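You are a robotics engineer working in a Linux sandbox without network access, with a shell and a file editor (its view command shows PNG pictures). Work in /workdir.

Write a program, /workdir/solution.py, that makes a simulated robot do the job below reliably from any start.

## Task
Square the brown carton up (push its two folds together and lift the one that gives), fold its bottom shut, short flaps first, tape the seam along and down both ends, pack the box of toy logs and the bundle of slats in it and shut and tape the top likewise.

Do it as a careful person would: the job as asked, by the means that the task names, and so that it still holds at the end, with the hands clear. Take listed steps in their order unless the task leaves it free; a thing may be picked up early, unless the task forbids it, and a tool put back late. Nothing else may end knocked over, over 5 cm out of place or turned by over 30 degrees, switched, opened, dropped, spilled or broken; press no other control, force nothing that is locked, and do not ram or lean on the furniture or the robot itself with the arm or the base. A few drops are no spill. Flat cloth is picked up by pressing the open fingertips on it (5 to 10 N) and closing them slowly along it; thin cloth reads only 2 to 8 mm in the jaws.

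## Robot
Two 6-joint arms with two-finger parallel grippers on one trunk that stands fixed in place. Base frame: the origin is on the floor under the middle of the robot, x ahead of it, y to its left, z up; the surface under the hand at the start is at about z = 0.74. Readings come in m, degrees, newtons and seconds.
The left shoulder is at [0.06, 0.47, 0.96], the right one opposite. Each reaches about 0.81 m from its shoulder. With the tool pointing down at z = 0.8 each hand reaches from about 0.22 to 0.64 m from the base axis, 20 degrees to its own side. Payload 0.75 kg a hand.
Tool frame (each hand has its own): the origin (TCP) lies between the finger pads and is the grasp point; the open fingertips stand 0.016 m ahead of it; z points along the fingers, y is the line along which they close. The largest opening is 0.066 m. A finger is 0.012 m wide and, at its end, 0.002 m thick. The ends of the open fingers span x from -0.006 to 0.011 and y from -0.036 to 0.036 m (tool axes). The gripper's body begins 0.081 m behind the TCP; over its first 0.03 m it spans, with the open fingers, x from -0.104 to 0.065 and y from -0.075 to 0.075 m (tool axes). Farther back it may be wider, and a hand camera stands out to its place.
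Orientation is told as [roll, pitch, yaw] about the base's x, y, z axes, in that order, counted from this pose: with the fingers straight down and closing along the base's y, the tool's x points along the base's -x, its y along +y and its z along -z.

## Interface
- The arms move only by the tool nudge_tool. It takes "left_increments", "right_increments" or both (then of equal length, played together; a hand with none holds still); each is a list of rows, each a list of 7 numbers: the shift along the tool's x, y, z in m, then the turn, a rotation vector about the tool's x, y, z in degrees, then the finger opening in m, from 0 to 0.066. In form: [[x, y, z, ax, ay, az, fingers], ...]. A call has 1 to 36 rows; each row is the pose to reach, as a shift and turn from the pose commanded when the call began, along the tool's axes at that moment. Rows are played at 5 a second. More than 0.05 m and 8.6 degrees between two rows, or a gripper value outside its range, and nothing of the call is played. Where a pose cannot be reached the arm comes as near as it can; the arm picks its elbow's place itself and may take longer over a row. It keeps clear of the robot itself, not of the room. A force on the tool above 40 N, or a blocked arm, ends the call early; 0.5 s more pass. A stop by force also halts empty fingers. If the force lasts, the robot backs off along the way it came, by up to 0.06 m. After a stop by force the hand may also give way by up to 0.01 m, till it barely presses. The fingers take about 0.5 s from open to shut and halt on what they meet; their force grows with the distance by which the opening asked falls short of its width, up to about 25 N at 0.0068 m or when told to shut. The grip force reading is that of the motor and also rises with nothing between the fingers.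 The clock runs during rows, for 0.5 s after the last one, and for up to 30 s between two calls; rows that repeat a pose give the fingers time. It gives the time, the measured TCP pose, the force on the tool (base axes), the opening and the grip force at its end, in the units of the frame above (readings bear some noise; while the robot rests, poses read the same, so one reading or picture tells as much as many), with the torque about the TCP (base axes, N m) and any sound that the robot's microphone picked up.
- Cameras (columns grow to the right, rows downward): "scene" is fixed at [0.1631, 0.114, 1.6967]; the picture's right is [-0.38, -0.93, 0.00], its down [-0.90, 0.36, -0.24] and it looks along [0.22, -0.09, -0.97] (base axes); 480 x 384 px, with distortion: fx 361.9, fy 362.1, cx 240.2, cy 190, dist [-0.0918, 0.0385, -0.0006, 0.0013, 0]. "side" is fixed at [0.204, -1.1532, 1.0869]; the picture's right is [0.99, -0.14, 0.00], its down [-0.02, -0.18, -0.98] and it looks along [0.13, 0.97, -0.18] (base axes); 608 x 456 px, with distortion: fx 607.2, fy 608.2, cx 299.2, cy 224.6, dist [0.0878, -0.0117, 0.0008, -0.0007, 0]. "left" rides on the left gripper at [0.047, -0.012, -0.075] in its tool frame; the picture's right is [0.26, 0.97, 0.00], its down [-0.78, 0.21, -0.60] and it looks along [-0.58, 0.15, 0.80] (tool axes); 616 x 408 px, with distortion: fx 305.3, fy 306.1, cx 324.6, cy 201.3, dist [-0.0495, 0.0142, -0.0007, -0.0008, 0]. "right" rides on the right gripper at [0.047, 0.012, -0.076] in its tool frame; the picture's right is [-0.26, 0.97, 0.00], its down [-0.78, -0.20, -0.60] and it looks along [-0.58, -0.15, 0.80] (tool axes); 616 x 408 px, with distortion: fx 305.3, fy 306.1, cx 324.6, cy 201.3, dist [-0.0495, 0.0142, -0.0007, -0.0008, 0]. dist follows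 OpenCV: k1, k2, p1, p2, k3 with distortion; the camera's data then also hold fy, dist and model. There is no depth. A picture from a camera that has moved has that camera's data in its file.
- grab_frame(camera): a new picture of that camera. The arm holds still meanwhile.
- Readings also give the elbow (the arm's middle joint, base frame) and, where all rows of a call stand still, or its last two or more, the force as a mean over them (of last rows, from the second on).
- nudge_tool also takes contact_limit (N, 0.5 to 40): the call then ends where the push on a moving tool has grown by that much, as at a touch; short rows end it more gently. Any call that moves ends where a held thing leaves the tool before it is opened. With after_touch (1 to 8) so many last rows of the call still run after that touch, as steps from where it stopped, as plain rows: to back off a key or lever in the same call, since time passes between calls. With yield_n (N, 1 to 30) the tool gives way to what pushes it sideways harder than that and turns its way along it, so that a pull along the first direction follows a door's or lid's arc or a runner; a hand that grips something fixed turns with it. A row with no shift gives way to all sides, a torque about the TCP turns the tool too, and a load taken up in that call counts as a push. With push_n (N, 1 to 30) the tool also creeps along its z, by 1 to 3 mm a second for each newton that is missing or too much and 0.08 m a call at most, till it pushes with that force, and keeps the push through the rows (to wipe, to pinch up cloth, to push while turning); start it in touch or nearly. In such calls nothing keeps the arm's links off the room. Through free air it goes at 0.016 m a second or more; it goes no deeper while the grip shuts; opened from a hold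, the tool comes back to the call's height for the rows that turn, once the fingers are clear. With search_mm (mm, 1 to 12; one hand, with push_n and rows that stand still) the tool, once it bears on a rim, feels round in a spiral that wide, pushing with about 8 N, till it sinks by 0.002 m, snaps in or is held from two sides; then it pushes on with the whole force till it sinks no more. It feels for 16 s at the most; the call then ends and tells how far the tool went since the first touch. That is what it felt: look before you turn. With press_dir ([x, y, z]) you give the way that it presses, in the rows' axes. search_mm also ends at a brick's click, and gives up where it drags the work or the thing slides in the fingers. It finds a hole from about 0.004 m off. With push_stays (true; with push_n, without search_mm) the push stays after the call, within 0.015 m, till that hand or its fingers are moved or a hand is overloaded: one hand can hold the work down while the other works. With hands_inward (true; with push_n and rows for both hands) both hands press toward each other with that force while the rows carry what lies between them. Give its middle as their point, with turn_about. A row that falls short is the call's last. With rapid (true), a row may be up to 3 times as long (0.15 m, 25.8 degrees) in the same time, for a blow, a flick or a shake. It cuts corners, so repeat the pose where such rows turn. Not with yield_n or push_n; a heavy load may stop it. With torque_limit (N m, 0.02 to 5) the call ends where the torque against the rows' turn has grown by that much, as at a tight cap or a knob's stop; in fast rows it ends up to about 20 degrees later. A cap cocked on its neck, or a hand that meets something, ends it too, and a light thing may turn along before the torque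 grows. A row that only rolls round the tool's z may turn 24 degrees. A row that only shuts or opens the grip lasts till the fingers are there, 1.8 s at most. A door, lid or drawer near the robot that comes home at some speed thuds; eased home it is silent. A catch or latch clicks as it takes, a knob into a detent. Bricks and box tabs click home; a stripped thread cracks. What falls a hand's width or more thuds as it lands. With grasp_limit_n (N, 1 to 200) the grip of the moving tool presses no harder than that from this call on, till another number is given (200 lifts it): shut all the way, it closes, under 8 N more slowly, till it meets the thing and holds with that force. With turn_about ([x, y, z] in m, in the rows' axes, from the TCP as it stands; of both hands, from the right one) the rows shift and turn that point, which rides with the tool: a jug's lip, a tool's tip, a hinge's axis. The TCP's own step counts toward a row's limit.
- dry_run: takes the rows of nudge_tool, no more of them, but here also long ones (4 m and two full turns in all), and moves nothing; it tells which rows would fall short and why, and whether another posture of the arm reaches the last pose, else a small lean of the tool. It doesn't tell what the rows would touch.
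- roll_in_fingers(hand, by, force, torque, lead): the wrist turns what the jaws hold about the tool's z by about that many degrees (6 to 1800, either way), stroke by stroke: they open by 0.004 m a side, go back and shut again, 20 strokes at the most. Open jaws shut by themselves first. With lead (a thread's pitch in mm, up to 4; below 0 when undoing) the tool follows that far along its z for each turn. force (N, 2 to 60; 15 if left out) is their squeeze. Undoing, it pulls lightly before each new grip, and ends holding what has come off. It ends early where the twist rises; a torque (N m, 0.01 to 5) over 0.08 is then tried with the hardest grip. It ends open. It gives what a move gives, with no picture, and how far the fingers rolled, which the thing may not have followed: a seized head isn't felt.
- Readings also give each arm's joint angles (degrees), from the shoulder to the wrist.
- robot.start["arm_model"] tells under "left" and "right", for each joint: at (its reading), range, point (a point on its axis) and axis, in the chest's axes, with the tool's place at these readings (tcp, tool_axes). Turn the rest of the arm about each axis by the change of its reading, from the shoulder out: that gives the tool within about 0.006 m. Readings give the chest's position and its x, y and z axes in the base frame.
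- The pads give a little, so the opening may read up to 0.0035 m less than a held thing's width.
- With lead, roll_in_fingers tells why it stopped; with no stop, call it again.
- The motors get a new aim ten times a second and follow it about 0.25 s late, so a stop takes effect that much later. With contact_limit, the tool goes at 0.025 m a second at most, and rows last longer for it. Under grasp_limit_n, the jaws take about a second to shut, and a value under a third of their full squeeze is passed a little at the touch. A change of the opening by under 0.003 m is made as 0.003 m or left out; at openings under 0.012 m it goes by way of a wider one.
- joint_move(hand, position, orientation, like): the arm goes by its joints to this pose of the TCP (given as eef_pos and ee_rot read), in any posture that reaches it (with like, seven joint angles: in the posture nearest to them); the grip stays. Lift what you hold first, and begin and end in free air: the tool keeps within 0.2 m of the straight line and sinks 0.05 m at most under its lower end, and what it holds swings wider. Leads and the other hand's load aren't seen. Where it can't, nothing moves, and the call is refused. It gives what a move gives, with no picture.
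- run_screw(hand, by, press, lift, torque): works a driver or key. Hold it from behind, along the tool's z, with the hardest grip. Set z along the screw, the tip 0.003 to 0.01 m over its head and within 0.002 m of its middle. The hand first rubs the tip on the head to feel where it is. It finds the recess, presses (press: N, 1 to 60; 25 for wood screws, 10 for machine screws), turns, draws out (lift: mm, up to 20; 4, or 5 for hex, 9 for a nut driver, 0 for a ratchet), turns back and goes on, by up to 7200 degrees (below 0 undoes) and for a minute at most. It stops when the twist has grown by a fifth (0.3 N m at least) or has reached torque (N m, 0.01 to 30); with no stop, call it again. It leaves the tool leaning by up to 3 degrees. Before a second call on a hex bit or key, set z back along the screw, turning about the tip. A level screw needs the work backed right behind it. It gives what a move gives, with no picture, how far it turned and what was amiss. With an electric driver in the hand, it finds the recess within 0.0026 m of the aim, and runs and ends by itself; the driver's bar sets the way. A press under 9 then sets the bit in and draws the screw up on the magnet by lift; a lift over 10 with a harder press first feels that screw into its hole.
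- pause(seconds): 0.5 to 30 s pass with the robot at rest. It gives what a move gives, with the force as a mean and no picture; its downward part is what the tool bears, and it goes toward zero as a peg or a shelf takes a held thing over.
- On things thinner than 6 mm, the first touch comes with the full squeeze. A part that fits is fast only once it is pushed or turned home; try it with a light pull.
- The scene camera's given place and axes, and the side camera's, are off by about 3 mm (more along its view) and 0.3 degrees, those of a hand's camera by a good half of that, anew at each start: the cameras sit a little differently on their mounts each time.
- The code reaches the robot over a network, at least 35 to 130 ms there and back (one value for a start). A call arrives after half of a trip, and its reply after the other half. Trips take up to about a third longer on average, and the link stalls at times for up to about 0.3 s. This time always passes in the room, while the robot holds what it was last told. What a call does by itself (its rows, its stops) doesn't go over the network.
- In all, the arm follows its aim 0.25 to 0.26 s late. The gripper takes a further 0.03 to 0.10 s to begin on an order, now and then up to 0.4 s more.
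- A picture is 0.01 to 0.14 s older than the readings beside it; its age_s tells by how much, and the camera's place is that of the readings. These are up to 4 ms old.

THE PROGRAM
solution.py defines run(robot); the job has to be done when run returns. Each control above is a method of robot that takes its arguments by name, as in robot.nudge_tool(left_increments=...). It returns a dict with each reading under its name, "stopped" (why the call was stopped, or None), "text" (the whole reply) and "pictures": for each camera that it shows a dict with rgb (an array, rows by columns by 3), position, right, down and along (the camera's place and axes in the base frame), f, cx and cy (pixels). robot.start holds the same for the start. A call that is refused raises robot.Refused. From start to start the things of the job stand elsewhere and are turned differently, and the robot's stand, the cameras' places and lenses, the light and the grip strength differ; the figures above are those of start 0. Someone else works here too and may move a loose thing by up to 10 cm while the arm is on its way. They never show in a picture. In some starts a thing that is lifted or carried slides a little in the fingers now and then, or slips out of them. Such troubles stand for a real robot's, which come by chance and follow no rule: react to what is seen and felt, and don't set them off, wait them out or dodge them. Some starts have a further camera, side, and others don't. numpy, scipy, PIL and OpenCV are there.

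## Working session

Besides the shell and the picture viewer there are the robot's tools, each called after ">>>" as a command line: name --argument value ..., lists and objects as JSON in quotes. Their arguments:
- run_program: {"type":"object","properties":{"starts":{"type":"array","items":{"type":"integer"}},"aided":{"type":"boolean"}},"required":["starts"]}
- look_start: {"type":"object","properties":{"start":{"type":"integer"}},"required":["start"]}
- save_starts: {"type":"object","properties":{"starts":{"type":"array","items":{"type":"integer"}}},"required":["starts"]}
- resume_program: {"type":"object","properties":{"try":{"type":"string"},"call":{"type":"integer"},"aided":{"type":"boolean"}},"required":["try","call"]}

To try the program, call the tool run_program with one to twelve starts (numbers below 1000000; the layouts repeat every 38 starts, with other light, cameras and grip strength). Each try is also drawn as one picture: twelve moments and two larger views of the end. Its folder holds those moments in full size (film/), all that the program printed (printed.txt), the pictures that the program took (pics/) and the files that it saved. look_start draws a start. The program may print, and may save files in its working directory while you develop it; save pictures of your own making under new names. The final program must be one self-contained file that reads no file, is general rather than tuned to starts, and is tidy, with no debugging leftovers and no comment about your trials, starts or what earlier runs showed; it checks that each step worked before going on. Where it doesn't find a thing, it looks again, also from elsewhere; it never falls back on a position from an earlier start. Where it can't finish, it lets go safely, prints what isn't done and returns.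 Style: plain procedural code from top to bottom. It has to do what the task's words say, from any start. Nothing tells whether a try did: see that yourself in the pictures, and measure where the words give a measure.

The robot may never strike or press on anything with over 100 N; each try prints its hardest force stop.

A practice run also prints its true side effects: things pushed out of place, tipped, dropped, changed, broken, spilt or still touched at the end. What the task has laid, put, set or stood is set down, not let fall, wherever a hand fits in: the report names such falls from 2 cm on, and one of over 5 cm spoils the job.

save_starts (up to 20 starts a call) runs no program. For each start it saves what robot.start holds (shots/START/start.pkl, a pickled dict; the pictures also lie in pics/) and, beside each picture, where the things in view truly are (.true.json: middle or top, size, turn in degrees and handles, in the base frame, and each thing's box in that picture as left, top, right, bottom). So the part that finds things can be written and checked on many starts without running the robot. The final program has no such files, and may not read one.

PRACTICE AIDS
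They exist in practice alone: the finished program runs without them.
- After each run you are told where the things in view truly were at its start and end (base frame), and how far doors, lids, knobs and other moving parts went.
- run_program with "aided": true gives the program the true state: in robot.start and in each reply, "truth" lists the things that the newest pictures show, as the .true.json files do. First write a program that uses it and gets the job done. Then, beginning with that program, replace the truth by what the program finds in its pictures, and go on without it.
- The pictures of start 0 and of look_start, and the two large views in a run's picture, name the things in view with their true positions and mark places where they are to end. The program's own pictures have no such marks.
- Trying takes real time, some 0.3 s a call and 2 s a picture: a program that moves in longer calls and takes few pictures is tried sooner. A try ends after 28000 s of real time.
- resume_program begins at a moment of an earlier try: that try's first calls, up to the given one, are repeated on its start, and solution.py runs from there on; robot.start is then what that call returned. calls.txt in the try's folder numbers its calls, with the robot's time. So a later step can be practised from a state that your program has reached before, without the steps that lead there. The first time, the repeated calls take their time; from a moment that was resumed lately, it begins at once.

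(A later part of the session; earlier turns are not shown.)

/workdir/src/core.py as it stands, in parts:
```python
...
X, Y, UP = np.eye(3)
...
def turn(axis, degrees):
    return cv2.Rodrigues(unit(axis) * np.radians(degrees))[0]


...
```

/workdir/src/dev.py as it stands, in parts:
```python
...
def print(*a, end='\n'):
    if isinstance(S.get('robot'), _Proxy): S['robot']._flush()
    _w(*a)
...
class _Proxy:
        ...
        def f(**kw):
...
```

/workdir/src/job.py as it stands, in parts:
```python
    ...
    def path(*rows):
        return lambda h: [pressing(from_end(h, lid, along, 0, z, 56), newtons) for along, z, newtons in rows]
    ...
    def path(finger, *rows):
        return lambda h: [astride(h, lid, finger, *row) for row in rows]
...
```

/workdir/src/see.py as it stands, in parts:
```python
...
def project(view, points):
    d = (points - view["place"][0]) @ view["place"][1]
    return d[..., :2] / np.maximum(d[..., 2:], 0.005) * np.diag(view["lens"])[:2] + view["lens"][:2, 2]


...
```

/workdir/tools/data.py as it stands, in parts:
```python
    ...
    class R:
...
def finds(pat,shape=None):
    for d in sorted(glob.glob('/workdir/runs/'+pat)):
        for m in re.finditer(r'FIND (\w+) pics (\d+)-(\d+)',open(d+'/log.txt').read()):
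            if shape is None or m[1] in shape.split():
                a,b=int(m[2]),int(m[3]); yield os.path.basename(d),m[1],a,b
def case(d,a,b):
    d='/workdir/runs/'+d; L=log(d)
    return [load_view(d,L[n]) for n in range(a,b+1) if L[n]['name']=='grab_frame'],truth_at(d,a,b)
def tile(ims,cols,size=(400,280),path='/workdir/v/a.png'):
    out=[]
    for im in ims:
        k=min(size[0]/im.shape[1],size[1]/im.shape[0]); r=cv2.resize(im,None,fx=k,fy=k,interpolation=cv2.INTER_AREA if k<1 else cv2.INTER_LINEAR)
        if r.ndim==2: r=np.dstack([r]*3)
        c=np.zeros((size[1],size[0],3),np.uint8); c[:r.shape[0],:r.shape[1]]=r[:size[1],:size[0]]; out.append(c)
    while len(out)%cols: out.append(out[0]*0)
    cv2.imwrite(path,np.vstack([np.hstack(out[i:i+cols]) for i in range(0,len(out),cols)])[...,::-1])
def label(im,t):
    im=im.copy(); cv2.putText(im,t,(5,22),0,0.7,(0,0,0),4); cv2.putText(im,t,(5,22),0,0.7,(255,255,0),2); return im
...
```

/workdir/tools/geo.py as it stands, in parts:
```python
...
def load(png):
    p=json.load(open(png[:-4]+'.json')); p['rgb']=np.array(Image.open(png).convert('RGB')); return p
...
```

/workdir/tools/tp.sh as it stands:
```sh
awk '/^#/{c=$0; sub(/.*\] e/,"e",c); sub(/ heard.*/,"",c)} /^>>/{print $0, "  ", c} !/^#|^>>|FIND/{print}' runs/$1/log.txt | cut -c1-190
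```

```bash
cd /workdir && for s in 0 4 7 28 33; do echo "=== $s"; sh tools/tp.sh 089_start$s | grep -E '^>>|GRIP|Trouble' | sed 's/true: //; s/ bt=.*| C/ C/; s/gun\[.*//' | cut -c1-130 | head -44; done
```

```text
=== 0
  GRIP pic 95 [ 32   1 -10] [-0.   0.9 -0.1] pry -0.4 piv -0.0 roller err [3 1 2] C[ 351 -144  856] y131 
>> (-145, -39, -56) |  | read [-145   -2  -41]    e[-1 0 -1] a0.5 F[-11  1 -3] w21.7
>> (-113, -39, -56) | rip | read [-122    1  -40]    e[3 -7 3] a1.7 F[15 -6 -6] w21.8
>> (-94, 0, -10) | snap, rip | read [-92   5  11]    e[-1 0 10] a1.6 F[9 2 4] w21.8
>> (-5, -2, -10) | rip, rip, rip | read [-3  5 10]    e[0 -1 11] a1.8 F[8 3 5] w21.7
>> (90, -2, -10) | rip, rip, rip | read [94  9 10]    e[2 1 11] a2.2 F[-2 -6 1] w21.7
>> (114, 2, 72) |  | read [116   0  -2]    e[-1 0 -2] a0.7 F[3 -19 -5] w21.8
>> (108, 2, 72) |  | read [113   1   2]    e[-3 1 3] a1.6 F[-6 24 -5] w21.8
>> (104, 2, 72) | rip | read [112   2   3]    e[-5 2 6] a2.3 F[-8 23 -4] w22.0
>> (102, -12, 72) |  | read [109   1  -9]    e[-4 1 9] a2.4 F[-6 16 -4] w22.4
>> (100, -32, 68) |  | read [106   1 -32]    e[-5 1 4] a1.8 F[-5 20 -5] w22.5
>> (96, -28, 68) |  | read [103   1 -29]    e[-5 2 4] a1.9 F[-5 20 -5] w22.8
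>> (92, -28, 68) |  | read [ 99   1 -30]    e[-5 1 4] a2.2 F[-5 20 -6] w23.4
>> (102, -41, 28) | snap | read [106   1 -40]    e[-1 1 2] a0.9 F[-1 13 -2] w23.0
>> (140, 50, 15) |  | read [139   1  52]    e[1 -1 2] a0.4 F[-1 1 -9] w23.0
  GRIP pic 116 [ 31   0 -10] [-0.   1.  -0.4] pry -1.9 piv 0.3 roller err [3 7 1] C[ 351 -147  856] y131 
Trouble: stopped in row 23 (left hand): the force on the tool passed its limit at 40 N (the readings are from after the stop); the
Trouble: the carton has been moved
Trouble: the carton has been moved
Trouble: the carton has been moved
Trouble: the carton has been moved
Trouble: the carton has been moved
Trouble: the carton has been moved
Trouble: the carton has been moved
=== 4
  GRIP pic 114 [ 33   1 -11] [-0.   0.5 -0.4] pry -1.1 piv -0.3 roller err [3 7 2] C[ 349 -138  856] y131 
>> (-145, -39, -56) |  | read [-146   -1  -41]    e[0 0 0] a0.7 F[-12  3 -3] w21.6
>> (-113, -39, -56) | rip | read [-124    0  -42]    e[4 -8 2] a1.9 F[16 -7 -7] w21.6
>> (-94, 0, -10) | rip, riprip | read [-92   5  11]    e[0 0 10] a1.6 F[10 2 5] w21.6
>> (-5, -2, -10) | rip, rip, rip | read [-3  5 10]    e[0 -1 12] a1.9 F[8 4 6] w21.6
>> (90, -2, -10) | rip, rip, rip | read [94  9 10]    e[2 1 11] a2.3 F[-4 -7 1] w21.6
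>> (114, 2, 72) |  | read [115   0  -1]    e[0 0 -2] a0.9 F[4 -20 -4] w21.6
>> (108, 2, 72) | rip | read [114   1   0]    e[-5 1 1] a1.7 F[-7 26 -5] w21.6
>> (106, -12, 72) |  | read [114   1 -13]    e[-6 2 4] a2.1 F[-7 25 -5] w21.6
>> (104, -32, 68) | rip | read [113   1 -34]    e[-7 2 2] a2.0 F[-7 24 -6] w21.8
>> (106, -41, 28) | rip, snap | read [118   0 -41]    e[-6 3 1] a1.7 F[-2 15 -1] w21.8
>> (140, 50, 15) |  | read [139   2  50]    e[1 0 0] a0.3 F[0  2 -10] w21.8
  GRIP pic 132 [ 33   2 -12] [0.  1.6 0.6] pry -0.6 piv 1.0 roller err [ 2  3 -2] C[ 350 -140  856] y131 
  GRIP pic 276 [ 31   1 -11] [-0.   0.9 -0.3] pry -1.0 piv -0.8 roller err [3 6 4] C[ 350 -138  787] y135 
>> (-145, -39, -56) |  | read [-145   -1  -40]    e[0 0 -1] a0.5 F[-12  2 -1] w21.6
>> (-113, -39, -56) | rip | read [-123    1  -42]    e[4 -7 2] a1.8 F[16 -6 -8] w21.6
>> (-94, 0, -10) | rip, riprip | read [-93   7  11]    e[1 1 11] a1.8 F[9 1 3] w21.6
>> (-5, -2, -10) | rip, rip, rip | read [-3  8 10]    e[1 0 12] a2.2 F[7 4 4] w21.6
>> (90, -2, -10) | rip, rip, rip | read [95 10 10]    e[3 2 11] a2.4 F[-3 -6 2] w21.6
>> (114, 2, 72) |  | read [115   0  -1]    e[0 -1 -1] a1.0 F[4 -17 -2] w21.6
>> (108, 2, 72) | rip | read [114   1   0]    e[-4 1 2] a1.9 F[-7 22 -8] w21.6
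>> (106, -12, 72) |  | read [114   0 -16]    e[-5 2 0] a1.8 F[-3 2 -1] w21.6
>> (104, -32, 68) | rip | read [113   1 -34]    e[-6 2 3] a1.9 F[-8 18 -8] w21.8
>> (106, -41, 28) | snap | read [118   1 -41]    e[-5 3 2] a2.0 F[-2 15 -5] w21.8
>> (140, 50, 15) |  | read [140   1  50]    e[1 0 0] a0.5 F[1 2 -9] w21.8
  GRIP pic 294 [ 31   2 -11] [0.  2.4 0.3] pry -0.9 piv -0.0 roller err [3 5 0] C[ 350 -138  787] y135 
Trouble: stopped in row 7 (right hand): the held thing left the tool; the commanded pose is now the measured one
=== 7
  GRIP pic 124 [ 35   3 -17] [-0.   1.9 -0.1] pry -0.6 piv -0.2 roller err [-1  4  5] C[ 349 -138  856] y133 
>> (-145, -39, -56) |  | read [-146   -1  -42]    e[0 -1 -1] a0.4 F[-13  4 -3] w21.8
>> (-113, -39, -56) |  | read [-120    0  -41]    e[3 -5 2] a1.6 F[17 -6 -7] w21.9
>> (-110, -39, -56) |  | read [-119    0  -42]    e[3 -7 3] a2.0 F[18 -6 -7] w21.9
>> (-107, -39, -56) |  | read [-118    1  -42]    e[4 -9 3] a2.1 F[17 -6 -7] w21.9
>> (-104, -39, -56) |  | read [-117    1  -42]    e[5 -10  3] a2.3 F[19 -7 -7] w22.2
>> (-101, -39, -56) |  | read [-114    1  -42]    e[5 -10  3] a2.4 F[18 -6 -7] w22.6
>> (-94, 0, -10) | riprip | read [-106    0   -1]    e[4 -6 1] a1.7 F[15 0 0] w22.2
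>> (-5, -2, -10) | rip | read [-53   1  -7]    e[15 -17  2] a7.8 F[20 -4 0] w31.2
>> (90, -2, -10) |  | read [81  0 -4]    e[3 -3 0] a1.6 F[-5 -11 -7] w19.7
>> (114, 2, 72) |  | read [114   0   0]    e[0 0 -1] a0.6 F[3 -19 -3] w19.1
>> (108, 2, 72) |  | read [109   1   2]    e[0 0 3] a1.0 F[-4 20 -6] w19.1
>> (104, 2, 72) |  | read [105   1   1]    e[0 0 1] a0.9 F[-5 21 -5] w19.1
>> (100, 2, 72) |  | read [102   1   1]    e[0 0 1] a1.1 F[-3 20 -7] w19.1
>> (96, 2, 72) |  | read [96  1  1]    e[1 0 1] a1.2 F[-3 20 -6] w19.1
>> (92, 2, 72) |  | read [93  1  1]    e[1 0 2] a1.2 F[-3 19 -6] w19.1
>> (90, -12, 72) |  | read [88  1 -8]    e[1 0 3] a0.4 F[0 2 2] w19.1
>> (88, -32, 68) |  | read [ 85   3 -19]    e[2 0 10] a1.0 F[-2 17 -2] w19.0
>> (84, -28, 68) |  | read [ 84   2 -21]    e[1 0 7] a0.9 F[-2 16 -4] w19.0
>> (80, -28, 68) |  | read [ 80   2 -22]    e[0 0 6] a0.8 F[-3 16 -4] w19.0
>> (90, -41, 28) | snap | read [ 90   1 -40]    e[0 0 1] a0.4 F[1 13 -3] w19.0
>> (140, 50, 15) |  | read [139   1  51]    e[0 -1 1] a0.4 F[0  1 -11] w19.1
  GRIP pic 152 [ 22   1 -22] [0.  8.7 0.6] pry -3.3 piv -1.4 roller err [ 2 14  5] C[336  17 859] y76 logs[389 159 761 148   0] 
Trouble: the right hand can't reach the tape gun's place
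Trouble: the right arm finds no way to [ 0.554 -0.338  1.058]
  GRIP pic 391 [ 35   2 -17] [-0.   2.3 -0.3] pry -0.2 piv -0.8 roller err [-2  3  6] C[ 346 -128  787] y132 
>> (-145, -39, -56) |  | read [-145    0  -42]    e[0 0 -2] a0.4 F[-13  2 -1] w21.8
>> (-113, -39, -56) |  | read [-121    0  -40]    e[3 -5 3] a1.4 F[15 -5 -9] w21.9
>> (-110, -39, -56) | rip | read [-120    1  -41]    e[5 -7 3] a1.7 F[15 -6 -9] w21.9
>> (-94, 0, -10) | snap, rip, rip | read [-93   8  14]    e[2 -1 13] a2.1 F[9 1 4] w21.7
>> (-5, -2, -10) | rip, rip, rip | read [-4  9 13]    e[2 0 15] a2.5 F[9 3 3] w21.7
>> (90, -2, -10) | rip, rip, rip | read [95 12 12]    e[3 2 13] a2.8 F[-3 -7 3] w21.7
>> (114, 2, 72) |  | read [115   0  -1]    e[0 0 -1] a0.8 F[3 -20 -2] w21.8
>> (108, 2, 72) |  | read [113   1   0]    e[-3 1 2] a1.8 F[-5 24 -9] w22.0
>> (104, 2, 72) |  | read [112   1   1]    e[-6 3 3] a2.1 F[-5 24 -8] w22.1
>> (100, 2, 72) |  | read [107   2   1]    e[-5 2 3] a2.0 F[-5 23 -8] w22.9
>> (96, 2, 72) |  | read [105   2   1]    e[-6 3 4] a2.3 F[-6 23 -8] w23.0
>> (92, 2, 72) |  | read [102   2   0]    e[-7 3 4] a2.7 F[-6 23 -8] w23.3
>> (90, -12, 72) |  | read [ 99   2 -17]    e[-6 3 1] a2.4 F[-4 7 -1] w23.5
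>> (88, -32, 68) |  | read [ 97   2 -33]    e[-6 3 4] a2.4 F[-5 21 -8] w23.5
>> (84, -28, 68) |  | read [ 95   3 -31]    e[-7 4 4] a3.0 F[-5 21 -10] w23.6
>> (80, -28, 68) |  | read [ 93   3 -30]    e[-8 5 5] a3.2 F[-5 21 -8] w24.1
>> (90, -41, 28) | snap | read [102   0 -41]    e[-5 3 2] a1.9 F[-1 15 -4] w24.1
>> (140, 50, 15) |  | read [138   0  50]    e[1 -1 0] a0.4 F[0  1 -10] w22.6
=== 28
  GRIP pic 105 [ 34   4 -14] [-0.   7.9 -0.3] pry -0.8 piv 0.4 roller err [ 0  1 -1] C[ 351 -146  856] y131 
>> (-145, -39, -56) |  | read [-145    0  -40]    e[0 0 0] a0.5 F[-10  3 -3] w21.7
>> (-113, -39, -56) | rip | read [-125    1  -42]    e[4 -8 3] a2.4 F[14 -8 -7] w21.7
>> (-94, 0, -10) | rip, riprip | read [-92   6  14]    e[-1 -1 13] a2.1 F[9 1 5] w21.7
>> (-5, -2, -10) | rip, rip, rip | read [-3  7 13]    e[0 -2 14] a2.6 F[8 2 5] w21.7
>> (90, -2, -10) | rip, rip, rip | read [94 11 13]    e[2 1 13] a2.9 F[-3 -7 2] w21.7
>> (114, 2, 72) |  | read [115   0  -2]    e[0 -1 -2] a1.0 F[3 -15 -4] w21.7
>> (108, 2, 72) | rip | read [111   0   3]    e[-1 1 3] a1.1 F[-4 18 -4] w21.7
>> (106, -12, 72) |  | read [110   3   1]    e[-6 3 10] a2.0 F[-5 6 6] w21.7
>> (104, -32, 68) |  | read [112   6  -3]    e[-11  5 25] a3.4 F[-8 17 6] w21.8
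>> (100, -28, 68) |  | read [112   6  -3]    e[-13  6 24] a3.4 F[-9 19 5] w21.8
>> (96, -28, 68) |  | read [111   7  -3]    e[-15  7 25] a3.8 F[-11 21  6] w21.8
>> (106, -41, 28) | rip, snap | read [119   0 -40]    e[-6 3 3] a2.2 F[-3 15 -3] w21.7
>> (140, 50, 15) |  | read [139   1  52]    e[0 -1 2] a0.5 F[1 2 -9] w21.8
  GRIP pic 125 [ 32   2 -13] [-0.  11.6 -0. ] pry -1.9 piv 0.5 roller err [ 5  5 -3] C[ 352 -149  856] y131 
  GRIP pic 276 [ 34   3 -14] [0.  8.6 0. ] pry -0.6 piv 0.2 roller err [1 1 0] C[ 353 -142  787] y134 
>> (-145, -39, -56) |  | read [-145   -1  -42]    e[-1 0 -1] a0.7 F[-11  2 -1] w21.7
>> (-113, -39, -56) | rip | read [-125   -1  -41]    e[4 -9 5] a2.2 F[14 -7 -9] w21.7
>> (-94, 0, -10) | snap, rip, snap, rip, rip, rip | read [-93   7  14]    e[1 0 13] a2.0 F[8 0 3] w21.7
>> (-5, -2, -10) | rip, rip, rip | read [-4  9 14]    e[2 0 15] a2.5 F[7 1 5] w21.7
>> (90, -2, -10) | rip, rip, rip | read [92 10 14]    e[3 0 14] a2.6 F[-4 -11  2] w21.7
>> (114, 2, 72) |  | read [115  -1  -1]    e[-1 0 -1] a0.8 F[2 -13 -2] w21.7
>> (108, 2, 72) |  | read [112   0   1]    e[-3 1 2] a1.3 F[-4 15 -7] w21.7
>> (104, 2, 72) |  | read [109   1   5]    e[-3 1 6] a1.4 F[-4 16 -6] w21.7
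>> (100, 2, 72) |  | read [108   3   5]    e[-6 3 8] a2.1 F[-6 17 -5] w21.7
>> (96, 2, 72) |  | read [108   3   6]    e[-8 4 9] a2.6 F[-7 17 -5] w21.7
>> (92, 2, 72) |  | read [107   4   6]    e[-11  5 10] a3.2 F[-7 19 -5] w21.7
>> (90, -12, 72) |  | read [104   9   3]    e[-13  9 14] a3.4 F[-9 11 7] w21.7
>> (88, -32, 68) |  | read [106  11  -1]    e[-17 12 28] a4.2 F[-11 19  4] w21.7
>> (84, -28, 68) |  | read [106  11  -1]    e[-19 13 27] a4.4 F[-12 20  4] w21.7
>> (80, -28, 68) |  | read [106  12  -1]    e[-21 14 29] a4.8 F[-12 21  4] w21.7
>> (90, -41, 28) | rip, snap, rip, snap | read [111   8 -25]    e[-10  7 19] a3.9 F[-5 14 6] w21.8
>> (140, 50, 15) |  | read [140   1  51]    e[0 -1 1] a0.4 F[-1 0 -9] w21.7
  GRIP pic 300 [ 32   1 -12] [-0.  14.4 -0.2] pry -1.6 piv 1.0 roller err [ 5  5 -5] C[ 360 -145  787] y137 logs[ 372 -158  768  1
=== 33
Trouble: stopped in row 5 (right hand): the force on the tool passed its limit at 41 N (the readings are from after the stop); the
Trouble: stopped in row 5 (right hand): the force on the tool passed its limit at 47 N (the readings are from after the stop); the
Trouble: stopped in row 5 (right hand): the force on the tool passed its limit at 45 N (the readings are from after the stop); the
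  GRIP pic 138 [ 34   2 -13] [-0.   0.9 -0.1] pry -0.5 piv -0.1 roller err [ 3 -1 -2] ft=2 lw=92 | C[ 355 -142  856] y131 
>> (-145, -39, -56) |  | read [-146   -1  -42]    e[-1 0 0] a0.9 F[-12  2 -3] w21.6
>> (-113, -39, -56) | rip | read [-123    0  -43]    e[3 -8 2] a2.2 F[16 -6 -7] w21.9
>> (-94, 0, -10) | rip, riprip | read [-92   6  13]    e[-2 1 13] a2.1 F[10 1 6] w21.6
>> (-5, -2, -10) | rip, rip, rip | read [-5  9 12]    e[0 0 14] a2.5 F[8 2 8] w21.6
>> (90, -2, -10) | rip, rip, rip | read [93 12 12]    e[3 2 13] a2.7 F[-3 -6 4] w21.9
>> (114, 2, 72) |  | read [115   1  -4]    e[1 1 -5] a0.6 F[2 -18 -4] w21.9
>> (108, 2, 72) |  | read [114   2  -4]    e[-3 3 -2] a1.3 F[-6 22 -5] w21.9
>> (104, 2, 72) | rip | read [113   2  -5]    e[-6 4 -2] a1.8 F[-7 23 -6] w22.1
>> (102, -12, 72) |  | read [109   1 -16]    e[-5 2 0] a1.7 F[-4 6 -2] w22.4
>> (100, -32, 68) |  | read [107   0 -37]    e[-5 2 -2] a1.6 F[-6 19 -7] w22.4
>> (96, -28, 68) |  | read [105   1 -34]    e[-6 3 -2] a1.7 F[-5 20 -6] w22.7
>> (92, -28, 68) |  | read [101   2 -34]    e[-6 4 -2] a1.8 F[-6 20 -6] w23.2
>> (102, -41, 28) | snap | read [108   3 -42]    e[-2 4 0] a0.9 F[-2 13 -2] w23.0
>> (140, 50, 15) |  | read [141   2  49]    e[0 2 -1] a0.4 F[1 2 -8] w22.4
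  GRIP pic 159 [ 31   2 -12] [0.  0.9 0.1] pry -1.1 piv 0.0 roller err [ 5  1 -3] ft=2 lw=92 | C[ 355 -144  856] y131 
Trouble: stopped in row 24 (left hand): the force on the tool passed its limit at 40 N (the readings are from after the stop); the
Trouble: the right hand can't reach the tape gun's place
  GRIP pic 380 [ 31   2 -11] [-0.   0.8 -0.4] pry -0.6 piv -0.6 roller err [ 3 -1 -2] C[ 352 -140  787] y134 
>> (-145, -39, -56) |  | read [-145   -1  -40]    e[0 0 1] a0.6 F[-11  2 -2] w21.6
>> (-113, -39, -56) | rip | read [-123    1  -40]    e[4 -8 4] a1.9 F[15 -7 -8] w21.9
>> (-94, 0, -10) | rip, riprip | read [-93   8  13]    e[1 0 13] a2.1 F[9 1 4] w21.6
>> (-5, -2, -10) | rip, rip, rip | read [-5  9 13]    e[2 -1 14] a2.4 F[8 3 6] w21.6
>> (90, -2, -10) | rip, rip, rip | read [93 10 13]    e[2 1 14] a2.5 F[-3 -7 4] w21.6
>> (114, 2, 72) |  | read [115   0   0]    e[0 0 0] a1.0 F[3 -15 -3] w21.9
>> (108, 2, 72) |  | read [114   0   0]    e[-5 1 2] a1.7 F[-6 20 -8] w21.9
>> (104, 2, 72) | rip | read [112   0   0]    e[-6 1 3] a2.1 F[-7 20 -8] w22.1
>> (102, -12, 72) | rip | read [111   1 -17]    e[-7 3 1] a2.1 F[-4 4 0] w22.4
>> (100, -32, 68) | rip | read [110   1 -33]    e[-7 3 3] a2.1 F[-6 19 -8] w22.4
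>> (102, -41, 28) | snap | read [112   0 -41]    e[-5 3 1] a1.5 F[-2 13 -5] w22.4
>> (140, 50, 15) |  | read [141   1  51]    e[-1 0 1] a0.4 F[0  1 -10] w22.4
  GRIP pic 399 [ 29   1 -11] [0.  0.1 0.5] pry -0.8 piv 0.4 roller err [ 3  0 -5] C[ 353 -140  787] y134 
```

```bash
cd /workdir && ls runs/089_start7 | head -20; ls runs/089_start7/film; python3 - <<'E'
import json,glob
t=json.load(open(glob.glob('shots/0/pics/*scene.true.json')[0]))
for x in (t if isinstance(t,list) else t.get('things',t)):
    print(x)
E
cat tools/data.py | head -60; ls runs | tail -40 | tr '\n' ' '
```

```text
calls.txt
film
film.png
log.pkl
log.txt
p0003_scene.json
p0003_scene.png
p0005_left.json
p0005_left.png
p0007_left.json
p0007_left.png
p0009_left.json
p0009_left.png
p0011_left.json
p0011_left.png
p0014_right.json
p0014_right.png
p0016_right.json
p0016_right.png
p0018_right.json
00_0s.png
01_61s.png
02_131s.png
03_234s.png
04_405s.png
05_474s.png
06_570s.png
07_652s.png
08_749s.png
09_777s.png
10_869s.png
11_926s.png
{'name': 'brown carton', 'centre': [0.377, -0.025, 0.742], 'size': [0.21, 0.091, 0.004], 'yaw': -85.0, 'tilt': 0, 'foot_top_z': [0.74, 0.743]}
{'name': 'box of toy logs', 'centre': [0.342, 0.185, 0.761], 'size': [0.125, 0.052, 0.042], 'yaw': 74.0, 'tilt': 0, 'foot_top_z': [0.74, 0.782], 'box': [162, 212, 212, 240]}
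{'name': 'brown carton inside', 'top': [0.338, -0.028, 0.813], 'size': [0.198, 0.128], 'yaw': -85.0}
{'name': 'bundle of slats', 'centre': [0.563, 0.203, 0.755], 'size': [0.15, 0.032, 0.03], 'yaw': 174.0, 'tilt': 0, 'foot_top_z': [0.74, 0.77], 'box': [141, 128, 167, 182]}
{'name': 'brown carton back bottom flap', 'centre': [0.307, -0.171, 0.751], 'handles': [[0.282, -0.207, 0.751]], 'moves': 'turns', 'axis': [0.08, -1.0, 0.0], 'pivot': [0.343, -0.168, 0.751], 'now': 0.0, 'shut_open': [90.0, 0.0], 'box': [276, 163, 354, 217]}
{'name': 'brown carton back wall', 'centre': [0.388, -0.165, 0.751], 'moves': 'turns', 'axis': [-1.0, -0.08, 0.0], 'pivot': [0.396, -0.269, 0.749], 'now': 178.0, 'shut_open': [90.0, 0.0], 'box': [259, 145, 343, 195]}
{'name': 'brown carton front bottom flap', 'centre': [0.296, -0.032, 0.742], 'handles': [[0.266, 0.0, 0.742]], 'moves': 'turns', 'axis': [-0.08, 1.0, 0.0], 'pivot': [0.332, -0.029, 0.742], 'now': 0.0, 'shut_open': [90.0, 0.0], 'box': [241, 195, 310, 241]}
{'name': 'brown carton right bottom flap', 'centre': [0.314, -0.206, 0.744], 'handles': [[0.285, -0.186, 0.743]], 'moves': 'turns', 'axis': [-0.08, 1.0, -0.03], 'pivot': [0.349, -0.203, 0.744], 'now': -0.0, 'shut_open': [90.0, 0.0]}
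{'name': 'brown carton right wall', 'centre': [0.391, -0.2, 0.744], 'moves': 'turns', 'axis': [-1.0, -0.08, 0.0], 'pivot': [0.385, -0.13, 0.743], 'now': 2.0, 'shut_open': [90.0, 0.0]}
{'name': 'brown carton left bottom flap', 'centre': [0.297, 0.004, 0.748], 'handles': [[0.272, -0.021, 0.749]], 'moves': 'turns', 'axis': [0.08, -1.0, 0.03], 'pivot': [0.333, 0.006, 0.748], 'now': 0.0, 'shut_open': [90.0, 0.0], 'box': [229, 194, 286, 240]}
{'name': 'brown carton left wall', 'centre': [0.374, 0.01, 0.748], 'moves': 'turns', 'axis': [-1.0, -0.08, 0.0], 'pivot': [0.38, -0.06, 0.749], 'now': 2.0, 'shut_open': [90.0, 0.0], 'box': [214, 167, 275, 217]}
{'name': 'brown carton back top flap', 'centre': [0.469, -0.158, 0.751], 'handles': [[0.496, -0.156, 0.751]], 'moves': 'turns', 'axis': [-0.08, 1.0, 0.0], 'pivot': [0.434, -0.161, 0.751], 'now': 0.0, 'shut_open': [90.0, 0.0], 'box': [249, 121, 305, 165]}
{'name': 'brown carton right top flap', 'centre': [0.468, -0.194, 0.744], 'handles': [[0.495, -0.192, 0.744]], 'moves': 'turns', 'axis': [0.08, -1.0, 0.03], 'pivot': [0.432, -0.197, 0.744], 'now': -0.0, 'shut_open': [90.0, 0.0]}
{'name': 'brown carton front top flap', 'centre': [0.458, -0.019, 0.742], 'handles': [[0.485, -0.017, 0.742]], 'moves': 'turns', 'axis': [0.08, -1.0, 0.0], 'pivot': [0.423, -0.022, 0.742], 'now': 0.0, 'shut_open': [90.0, 0.0], 'box': [204, 145, 260, 167]}
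{'name': 'brown carton left top flap', 'centre': [0.451, 0.016, 0.748], 'handles': [[0.479, 0.018, 0.748]], 'moves': 'turns', 'axis': [-0.08, 1.0, -0.03], 'pivot': [0.416, 0.013, 0.748], 'now': 0.0, 'shut_open': [90.0, 0.0], 'box': [204, 146, 259, 189]}
{'name': 'carton leaflet', 'centre': [0.663, -0.061, 0.873], 'size': [0.42, 0.193, 0.265], 'yaw': -84.0, 'tilt': 0, 'foot_top_z': [0.74, 1.005], 'box': [131, -11, 308, 153]}
"""offline data set: views + truth at each FIND of the runs given"""
import sys,pickle,os,re,glob,json,numpy as np,cv2
np.set_printoptions(precision=3,suppress=True,linewidth=200)
G=globals()
exec(''.join(open('/workdir/'+f).read() for f in open('/workdir/src/parts').read().split()))
def load_view(d,e):
    f=glob.glob(f"{d}/p{e['n']:04d}_*.png")[0]; cam=f[:-4].split('_')[-1]; pc=json.load(open(f[:-4]+'.json')); pc['rgb']=cv2.imread(f)[...,::-1].copy()
    class R:
        def grab_frame(s,camera): return dict(pictures={camera:pc})
    S.update(e['S']); S['robot']=R(); S['mount'].setdefault('side',np.zeros(6)); v=look(cam); v['n']=e['n']; return v
_L={}
def log(d):
    if d not in _L: _L[d]={e['n']:e for e in pickle.load(open(d+'/log.pkl','rb'))}
    return _L[d]
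def truth_at(d,a,b):
    T={}; new=set()
    for n,e in log(d).items():
        if n>b: break
        for t in e['reply'].get('truth',[]):
            T[t['name']]=t
            if n>=a: new.add(t['name'])
    T['_new']=new; return T
def finds(pat,shape=None):
    for d in sorted(glob.glob('/workdir/runs/'+pat)):
        for m in re.finditer(r'FIND (\w+) pics (\d+)-(\d+)',open(d+'/log.txt').read()):
            if shape is None or m[1] in shape.split():
                a,b=int(m[2]),int(m[3]); yield os.path.basename(d),m[1],a,b
def case(d,a,b):
    d='/workdir/runs/'+d; L=log(d)
    return [load_view(d,L[n]) for n in range(a,b+1) if L[n]['name']=='grab_frame'],truth_at(d,a,b)
def tile(ims,cols,size=(400,280),path='/workdir/v/a.png'):
    out=[]
    for im in ims:
        k=min(size[0]/im.shape[1],size[1]/im.shape[0]); r=cv2.resize(im,None,fx=k,fy=k,interpolation=cv2.INTER_AREA if k<1 else cv2.INTER_LINEAR)
        if r.ndim==2: r=np.dstack([r]*3)
        c=np.zeros((size[1],size[0],3),np.uint8); c[:r.shape[0],:r.shape[1]]=r[:size[1],:size[0]]; out.append(c)
    while len(out)%cols: out.append(out[0]*0)
    cv2.imwrite(path,np.vstack([np.hstack(out[i:i+cols]) for i in range(0,len(out),cols)])[...,::-1])
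def label(im,t):
    im=im.copy(); cv2.putText(im,t,(5,22),0,0.7,(0,0,0),4); cv2.putText(im,t,(5,22),0,0.7,(255,255,0),2); return im
def mm(v): return np.round(np.asarray(v)*1000).astype(int)
067_start33 067_start4 067_start5 067_start6 067_start9 068_start0 069_start0 070_start0 071_start0 072_start0 073_start0 074_start0 075_start0 076_start0 077_start5 078_start5 079_start5 080_start32 081_start2 081_start32 082_start2 083_start2 084_start2 085_start2 086_start32 087_start32 088_start32 089_start0 089_start10 089_start15 089_start18 089_start20 089_start28 089_start32 089_start33 089_start4 089_start5 089_start7 089_start9 090_start5 
```

```bash
cd /workdir && for d in runs/08[1-8]_* runs/07[0-9]_*; do echo $d $(ls $d | grep -c side.png) $(grep -c '^>>' $d/log.txt); done; ls shots | tr '\n' ' '; for s in $(seq 0 37); do ls shots/$s/pics | grep -q side && echo -n "$s "; done
```

```text
runs/081_start2 0 0
runs/081_start32 0 0
runs/082_start2 0 28
runs/083_start2 0 29
runs/084_start2 0 42
runs/085_start2 0 31
runs/086_start32 0 0
runs/087_start32 0 0
runs/088_start32 0 0
runs/070_start0 1 0
runs/071_start0 4 0
runs/072_start0 4 0
runs/073_start0 14 0
runs/074_start0 34 0
runs/075_start0 30 0
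runs/076_start0 0 0
runs/077_start5 0 0
runs/078_start5 0 0
runs/079_start5 0 0
0 1 10 11 12 13 14 15 16 17 18 19 2 20 21 22 23 24 25 26 27 28 29 3 30 31 32 33 34 35 36 37 4 5 6 7 8 9 0 1 2 3 4 5 6 7 8 9 10 11 12 13 14 15 16 17 18 19 20 21 22 23 24 25 26 27 28 29 30 31 32 33 34 35 36 37 
```

```bash
cd /workdir && python3 - <<'E'
import sys; sys.path.insert(0,'tools')
from data import *
fs=sorted(glob.glob('runs/075_start0/p*_side.png'))
ims=[label(cv2.resize(cv2.imread(f)[40:400,130:520,::-1],None,fx=1,fy=1),f[-13:-9]) for f in fs[::3]][:10]
tile(ims,5,(330,305))
E
grep -v '^#' runs/075_start0/log.txt | head -40 | cut -c1-160
```

```text
---- 0 0 100
[3.3, 3.5] D354.7 | p14 w2.0 D354.1 F10,11 | p18 w2.0 D354.1 F27,17 | p22 w2.0 D353.6 F29,19 | p26 w2.0 D353.6 F34,22 | p30 w2.0 D353.6 F38,24
 bb=0 fb=-0 lb=0 rb=-0 lw=2 | C[382 -92 746] y95
---- 0 3 100
[3.5, 6.2] D352.8 | p14 w2.0 D352.3 F8,10 | p18 w2.0 D352.3 F24,13 | p22 w2.0 D352.4 F28,20 | p26 w2.0 D352.4 F30,22 | p30 w2.0 D352.1 F36,23
 bb=0 fb=-0 lb=0 rb=-0 lw=2 | C[382 -90 746] y95
---- 0 1 108
[3.4, 4.9] D354.9 | p14 w2.0 D354.4 F9,9 | p18 w2.0 D354.3 F24,16 | p22 w2.0 D354.3 F28,20 | p26 w2.0 D354.2 F31,22 | p30 w2.0 D354.0 F35,23
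 bb=0 fb=0 lb=0 rb=-0 lw=2 | C[382 -86 746] y95
---- 0 1 95
[3.6, 5.2] D352.7 | p14 w2.0 D352.2 F9,11 | p18 w2.0 D352.4 F24,14 | p22 w2.0 D352.0 F27,19 | p26 w2.0 D351.9 F33,23 | p30 w2.0 D352.0 F32,24
 bb=0 fb=0 lb=0 rb=-0 ft=1 lw=2 | C[381 -84 746] y96
---- -1.5 1 100
[3.5, 4.2] D354.2 | p14 w2.0 D353.7 F9,12 | p18 w2.0 D353.7 F29,16 | p22 w2.0 D353.3 F31,21 | p26 w2.0 D353.2 F35,21 | p30 w2.0 D353.2 F39,23
 bb=0 fb=0 lb=0 rb=-0 ft=1 lw=2 | C[380 -82 746] y96
```

View /workdir/v/a.png

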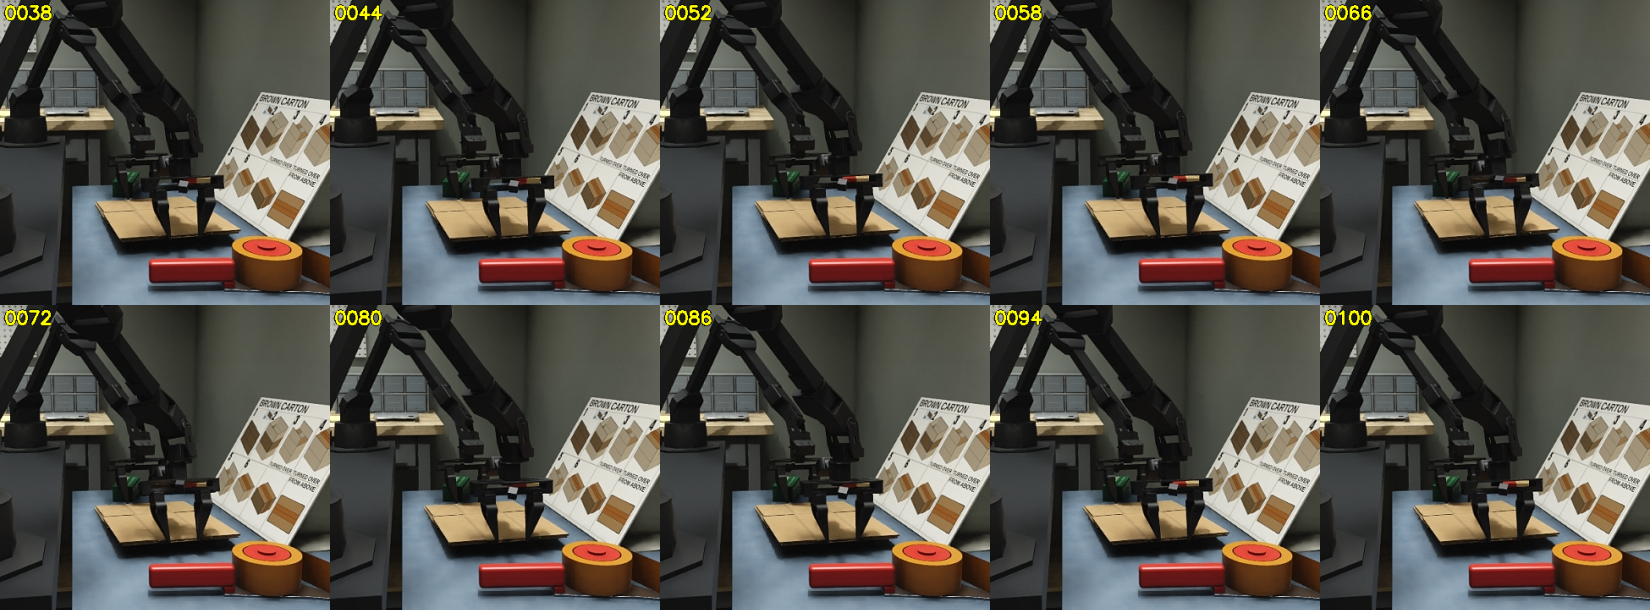

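```bash
cd /workdir && grep -n 'FIND gun' runs/089_start7/log.txt | head -4 | cut -c1-150; cat > tools/gunview.py <<'E'
import sys; sys.path.insert(0,'/workdir/tools')
from data import *
ims=[]
for d,_,a,b in [f for f in finds('089_start[047]','gun') if f[3]-f[2]==1][:2]:
    V,T=case(d,a,b); t=T['red tape gun']; hp=np.array(t['handles'][0]); R=turn(UP,t['yaw']); print(d,a,t)
    k=3.5; xs=np.arange(-75,275,1/k); ys=np.arange(95,-85,-1/k)
    P=hp+np.dstack([*np.meshgrid(xs,ys),np.full((len(ys),len(xs)),22.)])/1000@R.T
    im=cv2.remap(V[0]['rgb'],project(V[0],P).astype(np.float32),None,cv2.INTER_CUBIC)
    im=(255*(im/255.)**0.7).astype(np.uint8)
    for x in range(-60,275,20):
        for y in range(-80,95,20): cv2.circle(im,(int((x+75)*k),int((95-y)*k)),1+2*(x%100==0 and y==0),(0,255,255),-1)
    cv2.circle(im,(int((232.5+75)*k),int((95+34.5)*k)),int(13*k),(0,255,0),1)
    ims.append(im)
tile(ims,1,(1230,640))
E
python3 tools/gunview.py
```

```text
22:  FIND gun pics 24-26 [85/1/0 83/2/0 0/0/0] -> [ 413 -478] y2 err[ 0 -2] -1.1
37:  FIND gun pics 38-40 [85/1/0 82/2/0 0/0/0] -> [ 413 -479] y2 err[ 0 -3] -0.8
57:  FIND gun pics 57-59 [86/1/0 79/0/0 0/0/0] -> [ 413 -479] y3 err[ 0 -3] -0.2
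80:  FIND gun pics 86-88 [85/1/0 45/1/0 0/0/0] -> [ 412 -480] y3 err[-1 -4] -0.3
089_start0 87 {'name': 'red tape gun', 'centre': [0.469, -0.409, 0.769], 'size': [0.307, 0.125, 0.058], 'yaw': -5.0, 'tilt': 0, 'foot_top_z': [0.74, 0.798], 'handles': [[0.374, -0.418, 0.769]]}
089_start4 104 {'name': 'red tape gun', 'centre': [0.462, -0.408, 0.769], 'size': [0.307, 0.125, 0.058], 'yaw': -1.0, 'tilt': 0, 'foot_top_z': [0.74, 0.798], 'handles': [[0.368, -0.424, 0.769]]}
```

View /workdir/v/a.png

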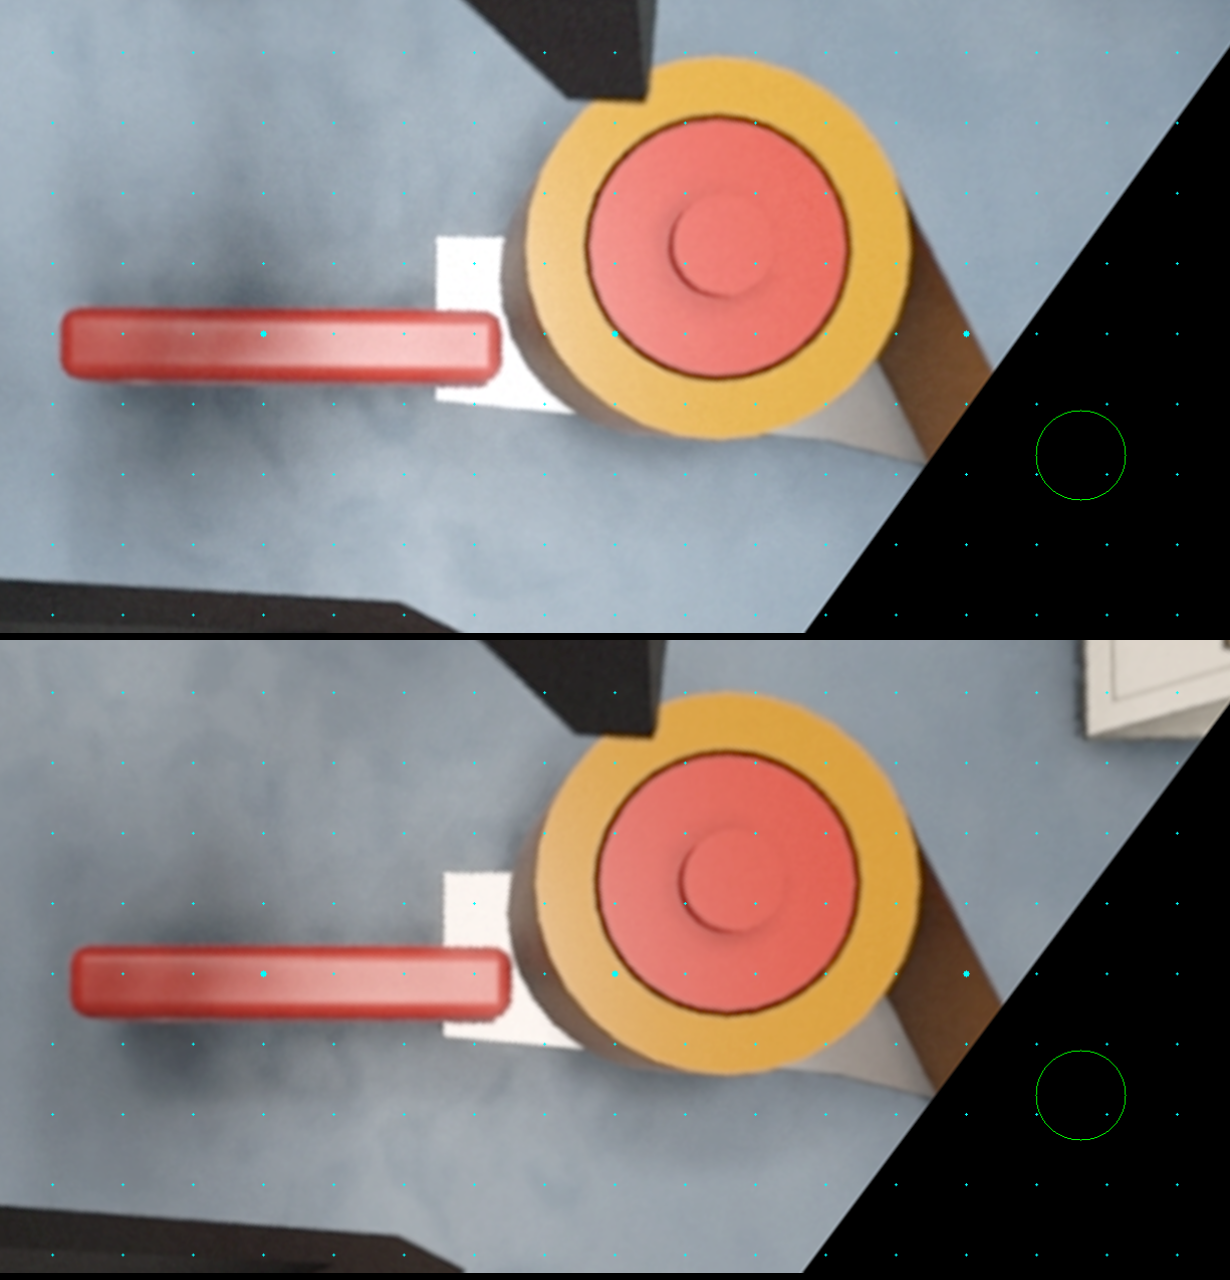

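```bash
cd /workdir && cat > tools/gunview.py <<'E'
import sys; sys.path.insert(0,'/workdir/tools')
from data import *
ims=[]
for d,_,a,b in [f for f in finds('089_start*','gun') if f[3]-f[2]==2][::9][:6]:
    V,T=case(d,a,b); t=T['red tape gun']; hp=np.array(t['handles'][0]); R=turn(UP,t['yaw'])
    for v in V[::2]:
        k=3; xs=np.arange(130,275,1/k); ys=np.arange(60,-85,-1/k)
        P=hp+np.dstack([*np.meshgrid(xs,ys),np.full((len(ys),len(xs)),-27.)])/1000@R.T
        im=cv2.remap(v['rgb'],project(v,P).astype(np.float32),None,cv2.INTER_CUBIC)
        im=(255*(im/255.)**0.7).astype(np.uint8)
        for x in range(140,275,20):
            for y in range(-80,60,20): cv2.circle(im,(int((x-130)*k),int((60-y)*k)),1+2*(x%100==0 and y==0),(0,255,255),-1)
        cv2.circle(im,(int((232.5-130)*k),int((60+34.5)*k)),int(13*k),(0,255,0),1)
        ims.append(im)
tile(ims[:8],4,(436,436))
E
python3 tools/gunview.py
```

```text
(no output)
```

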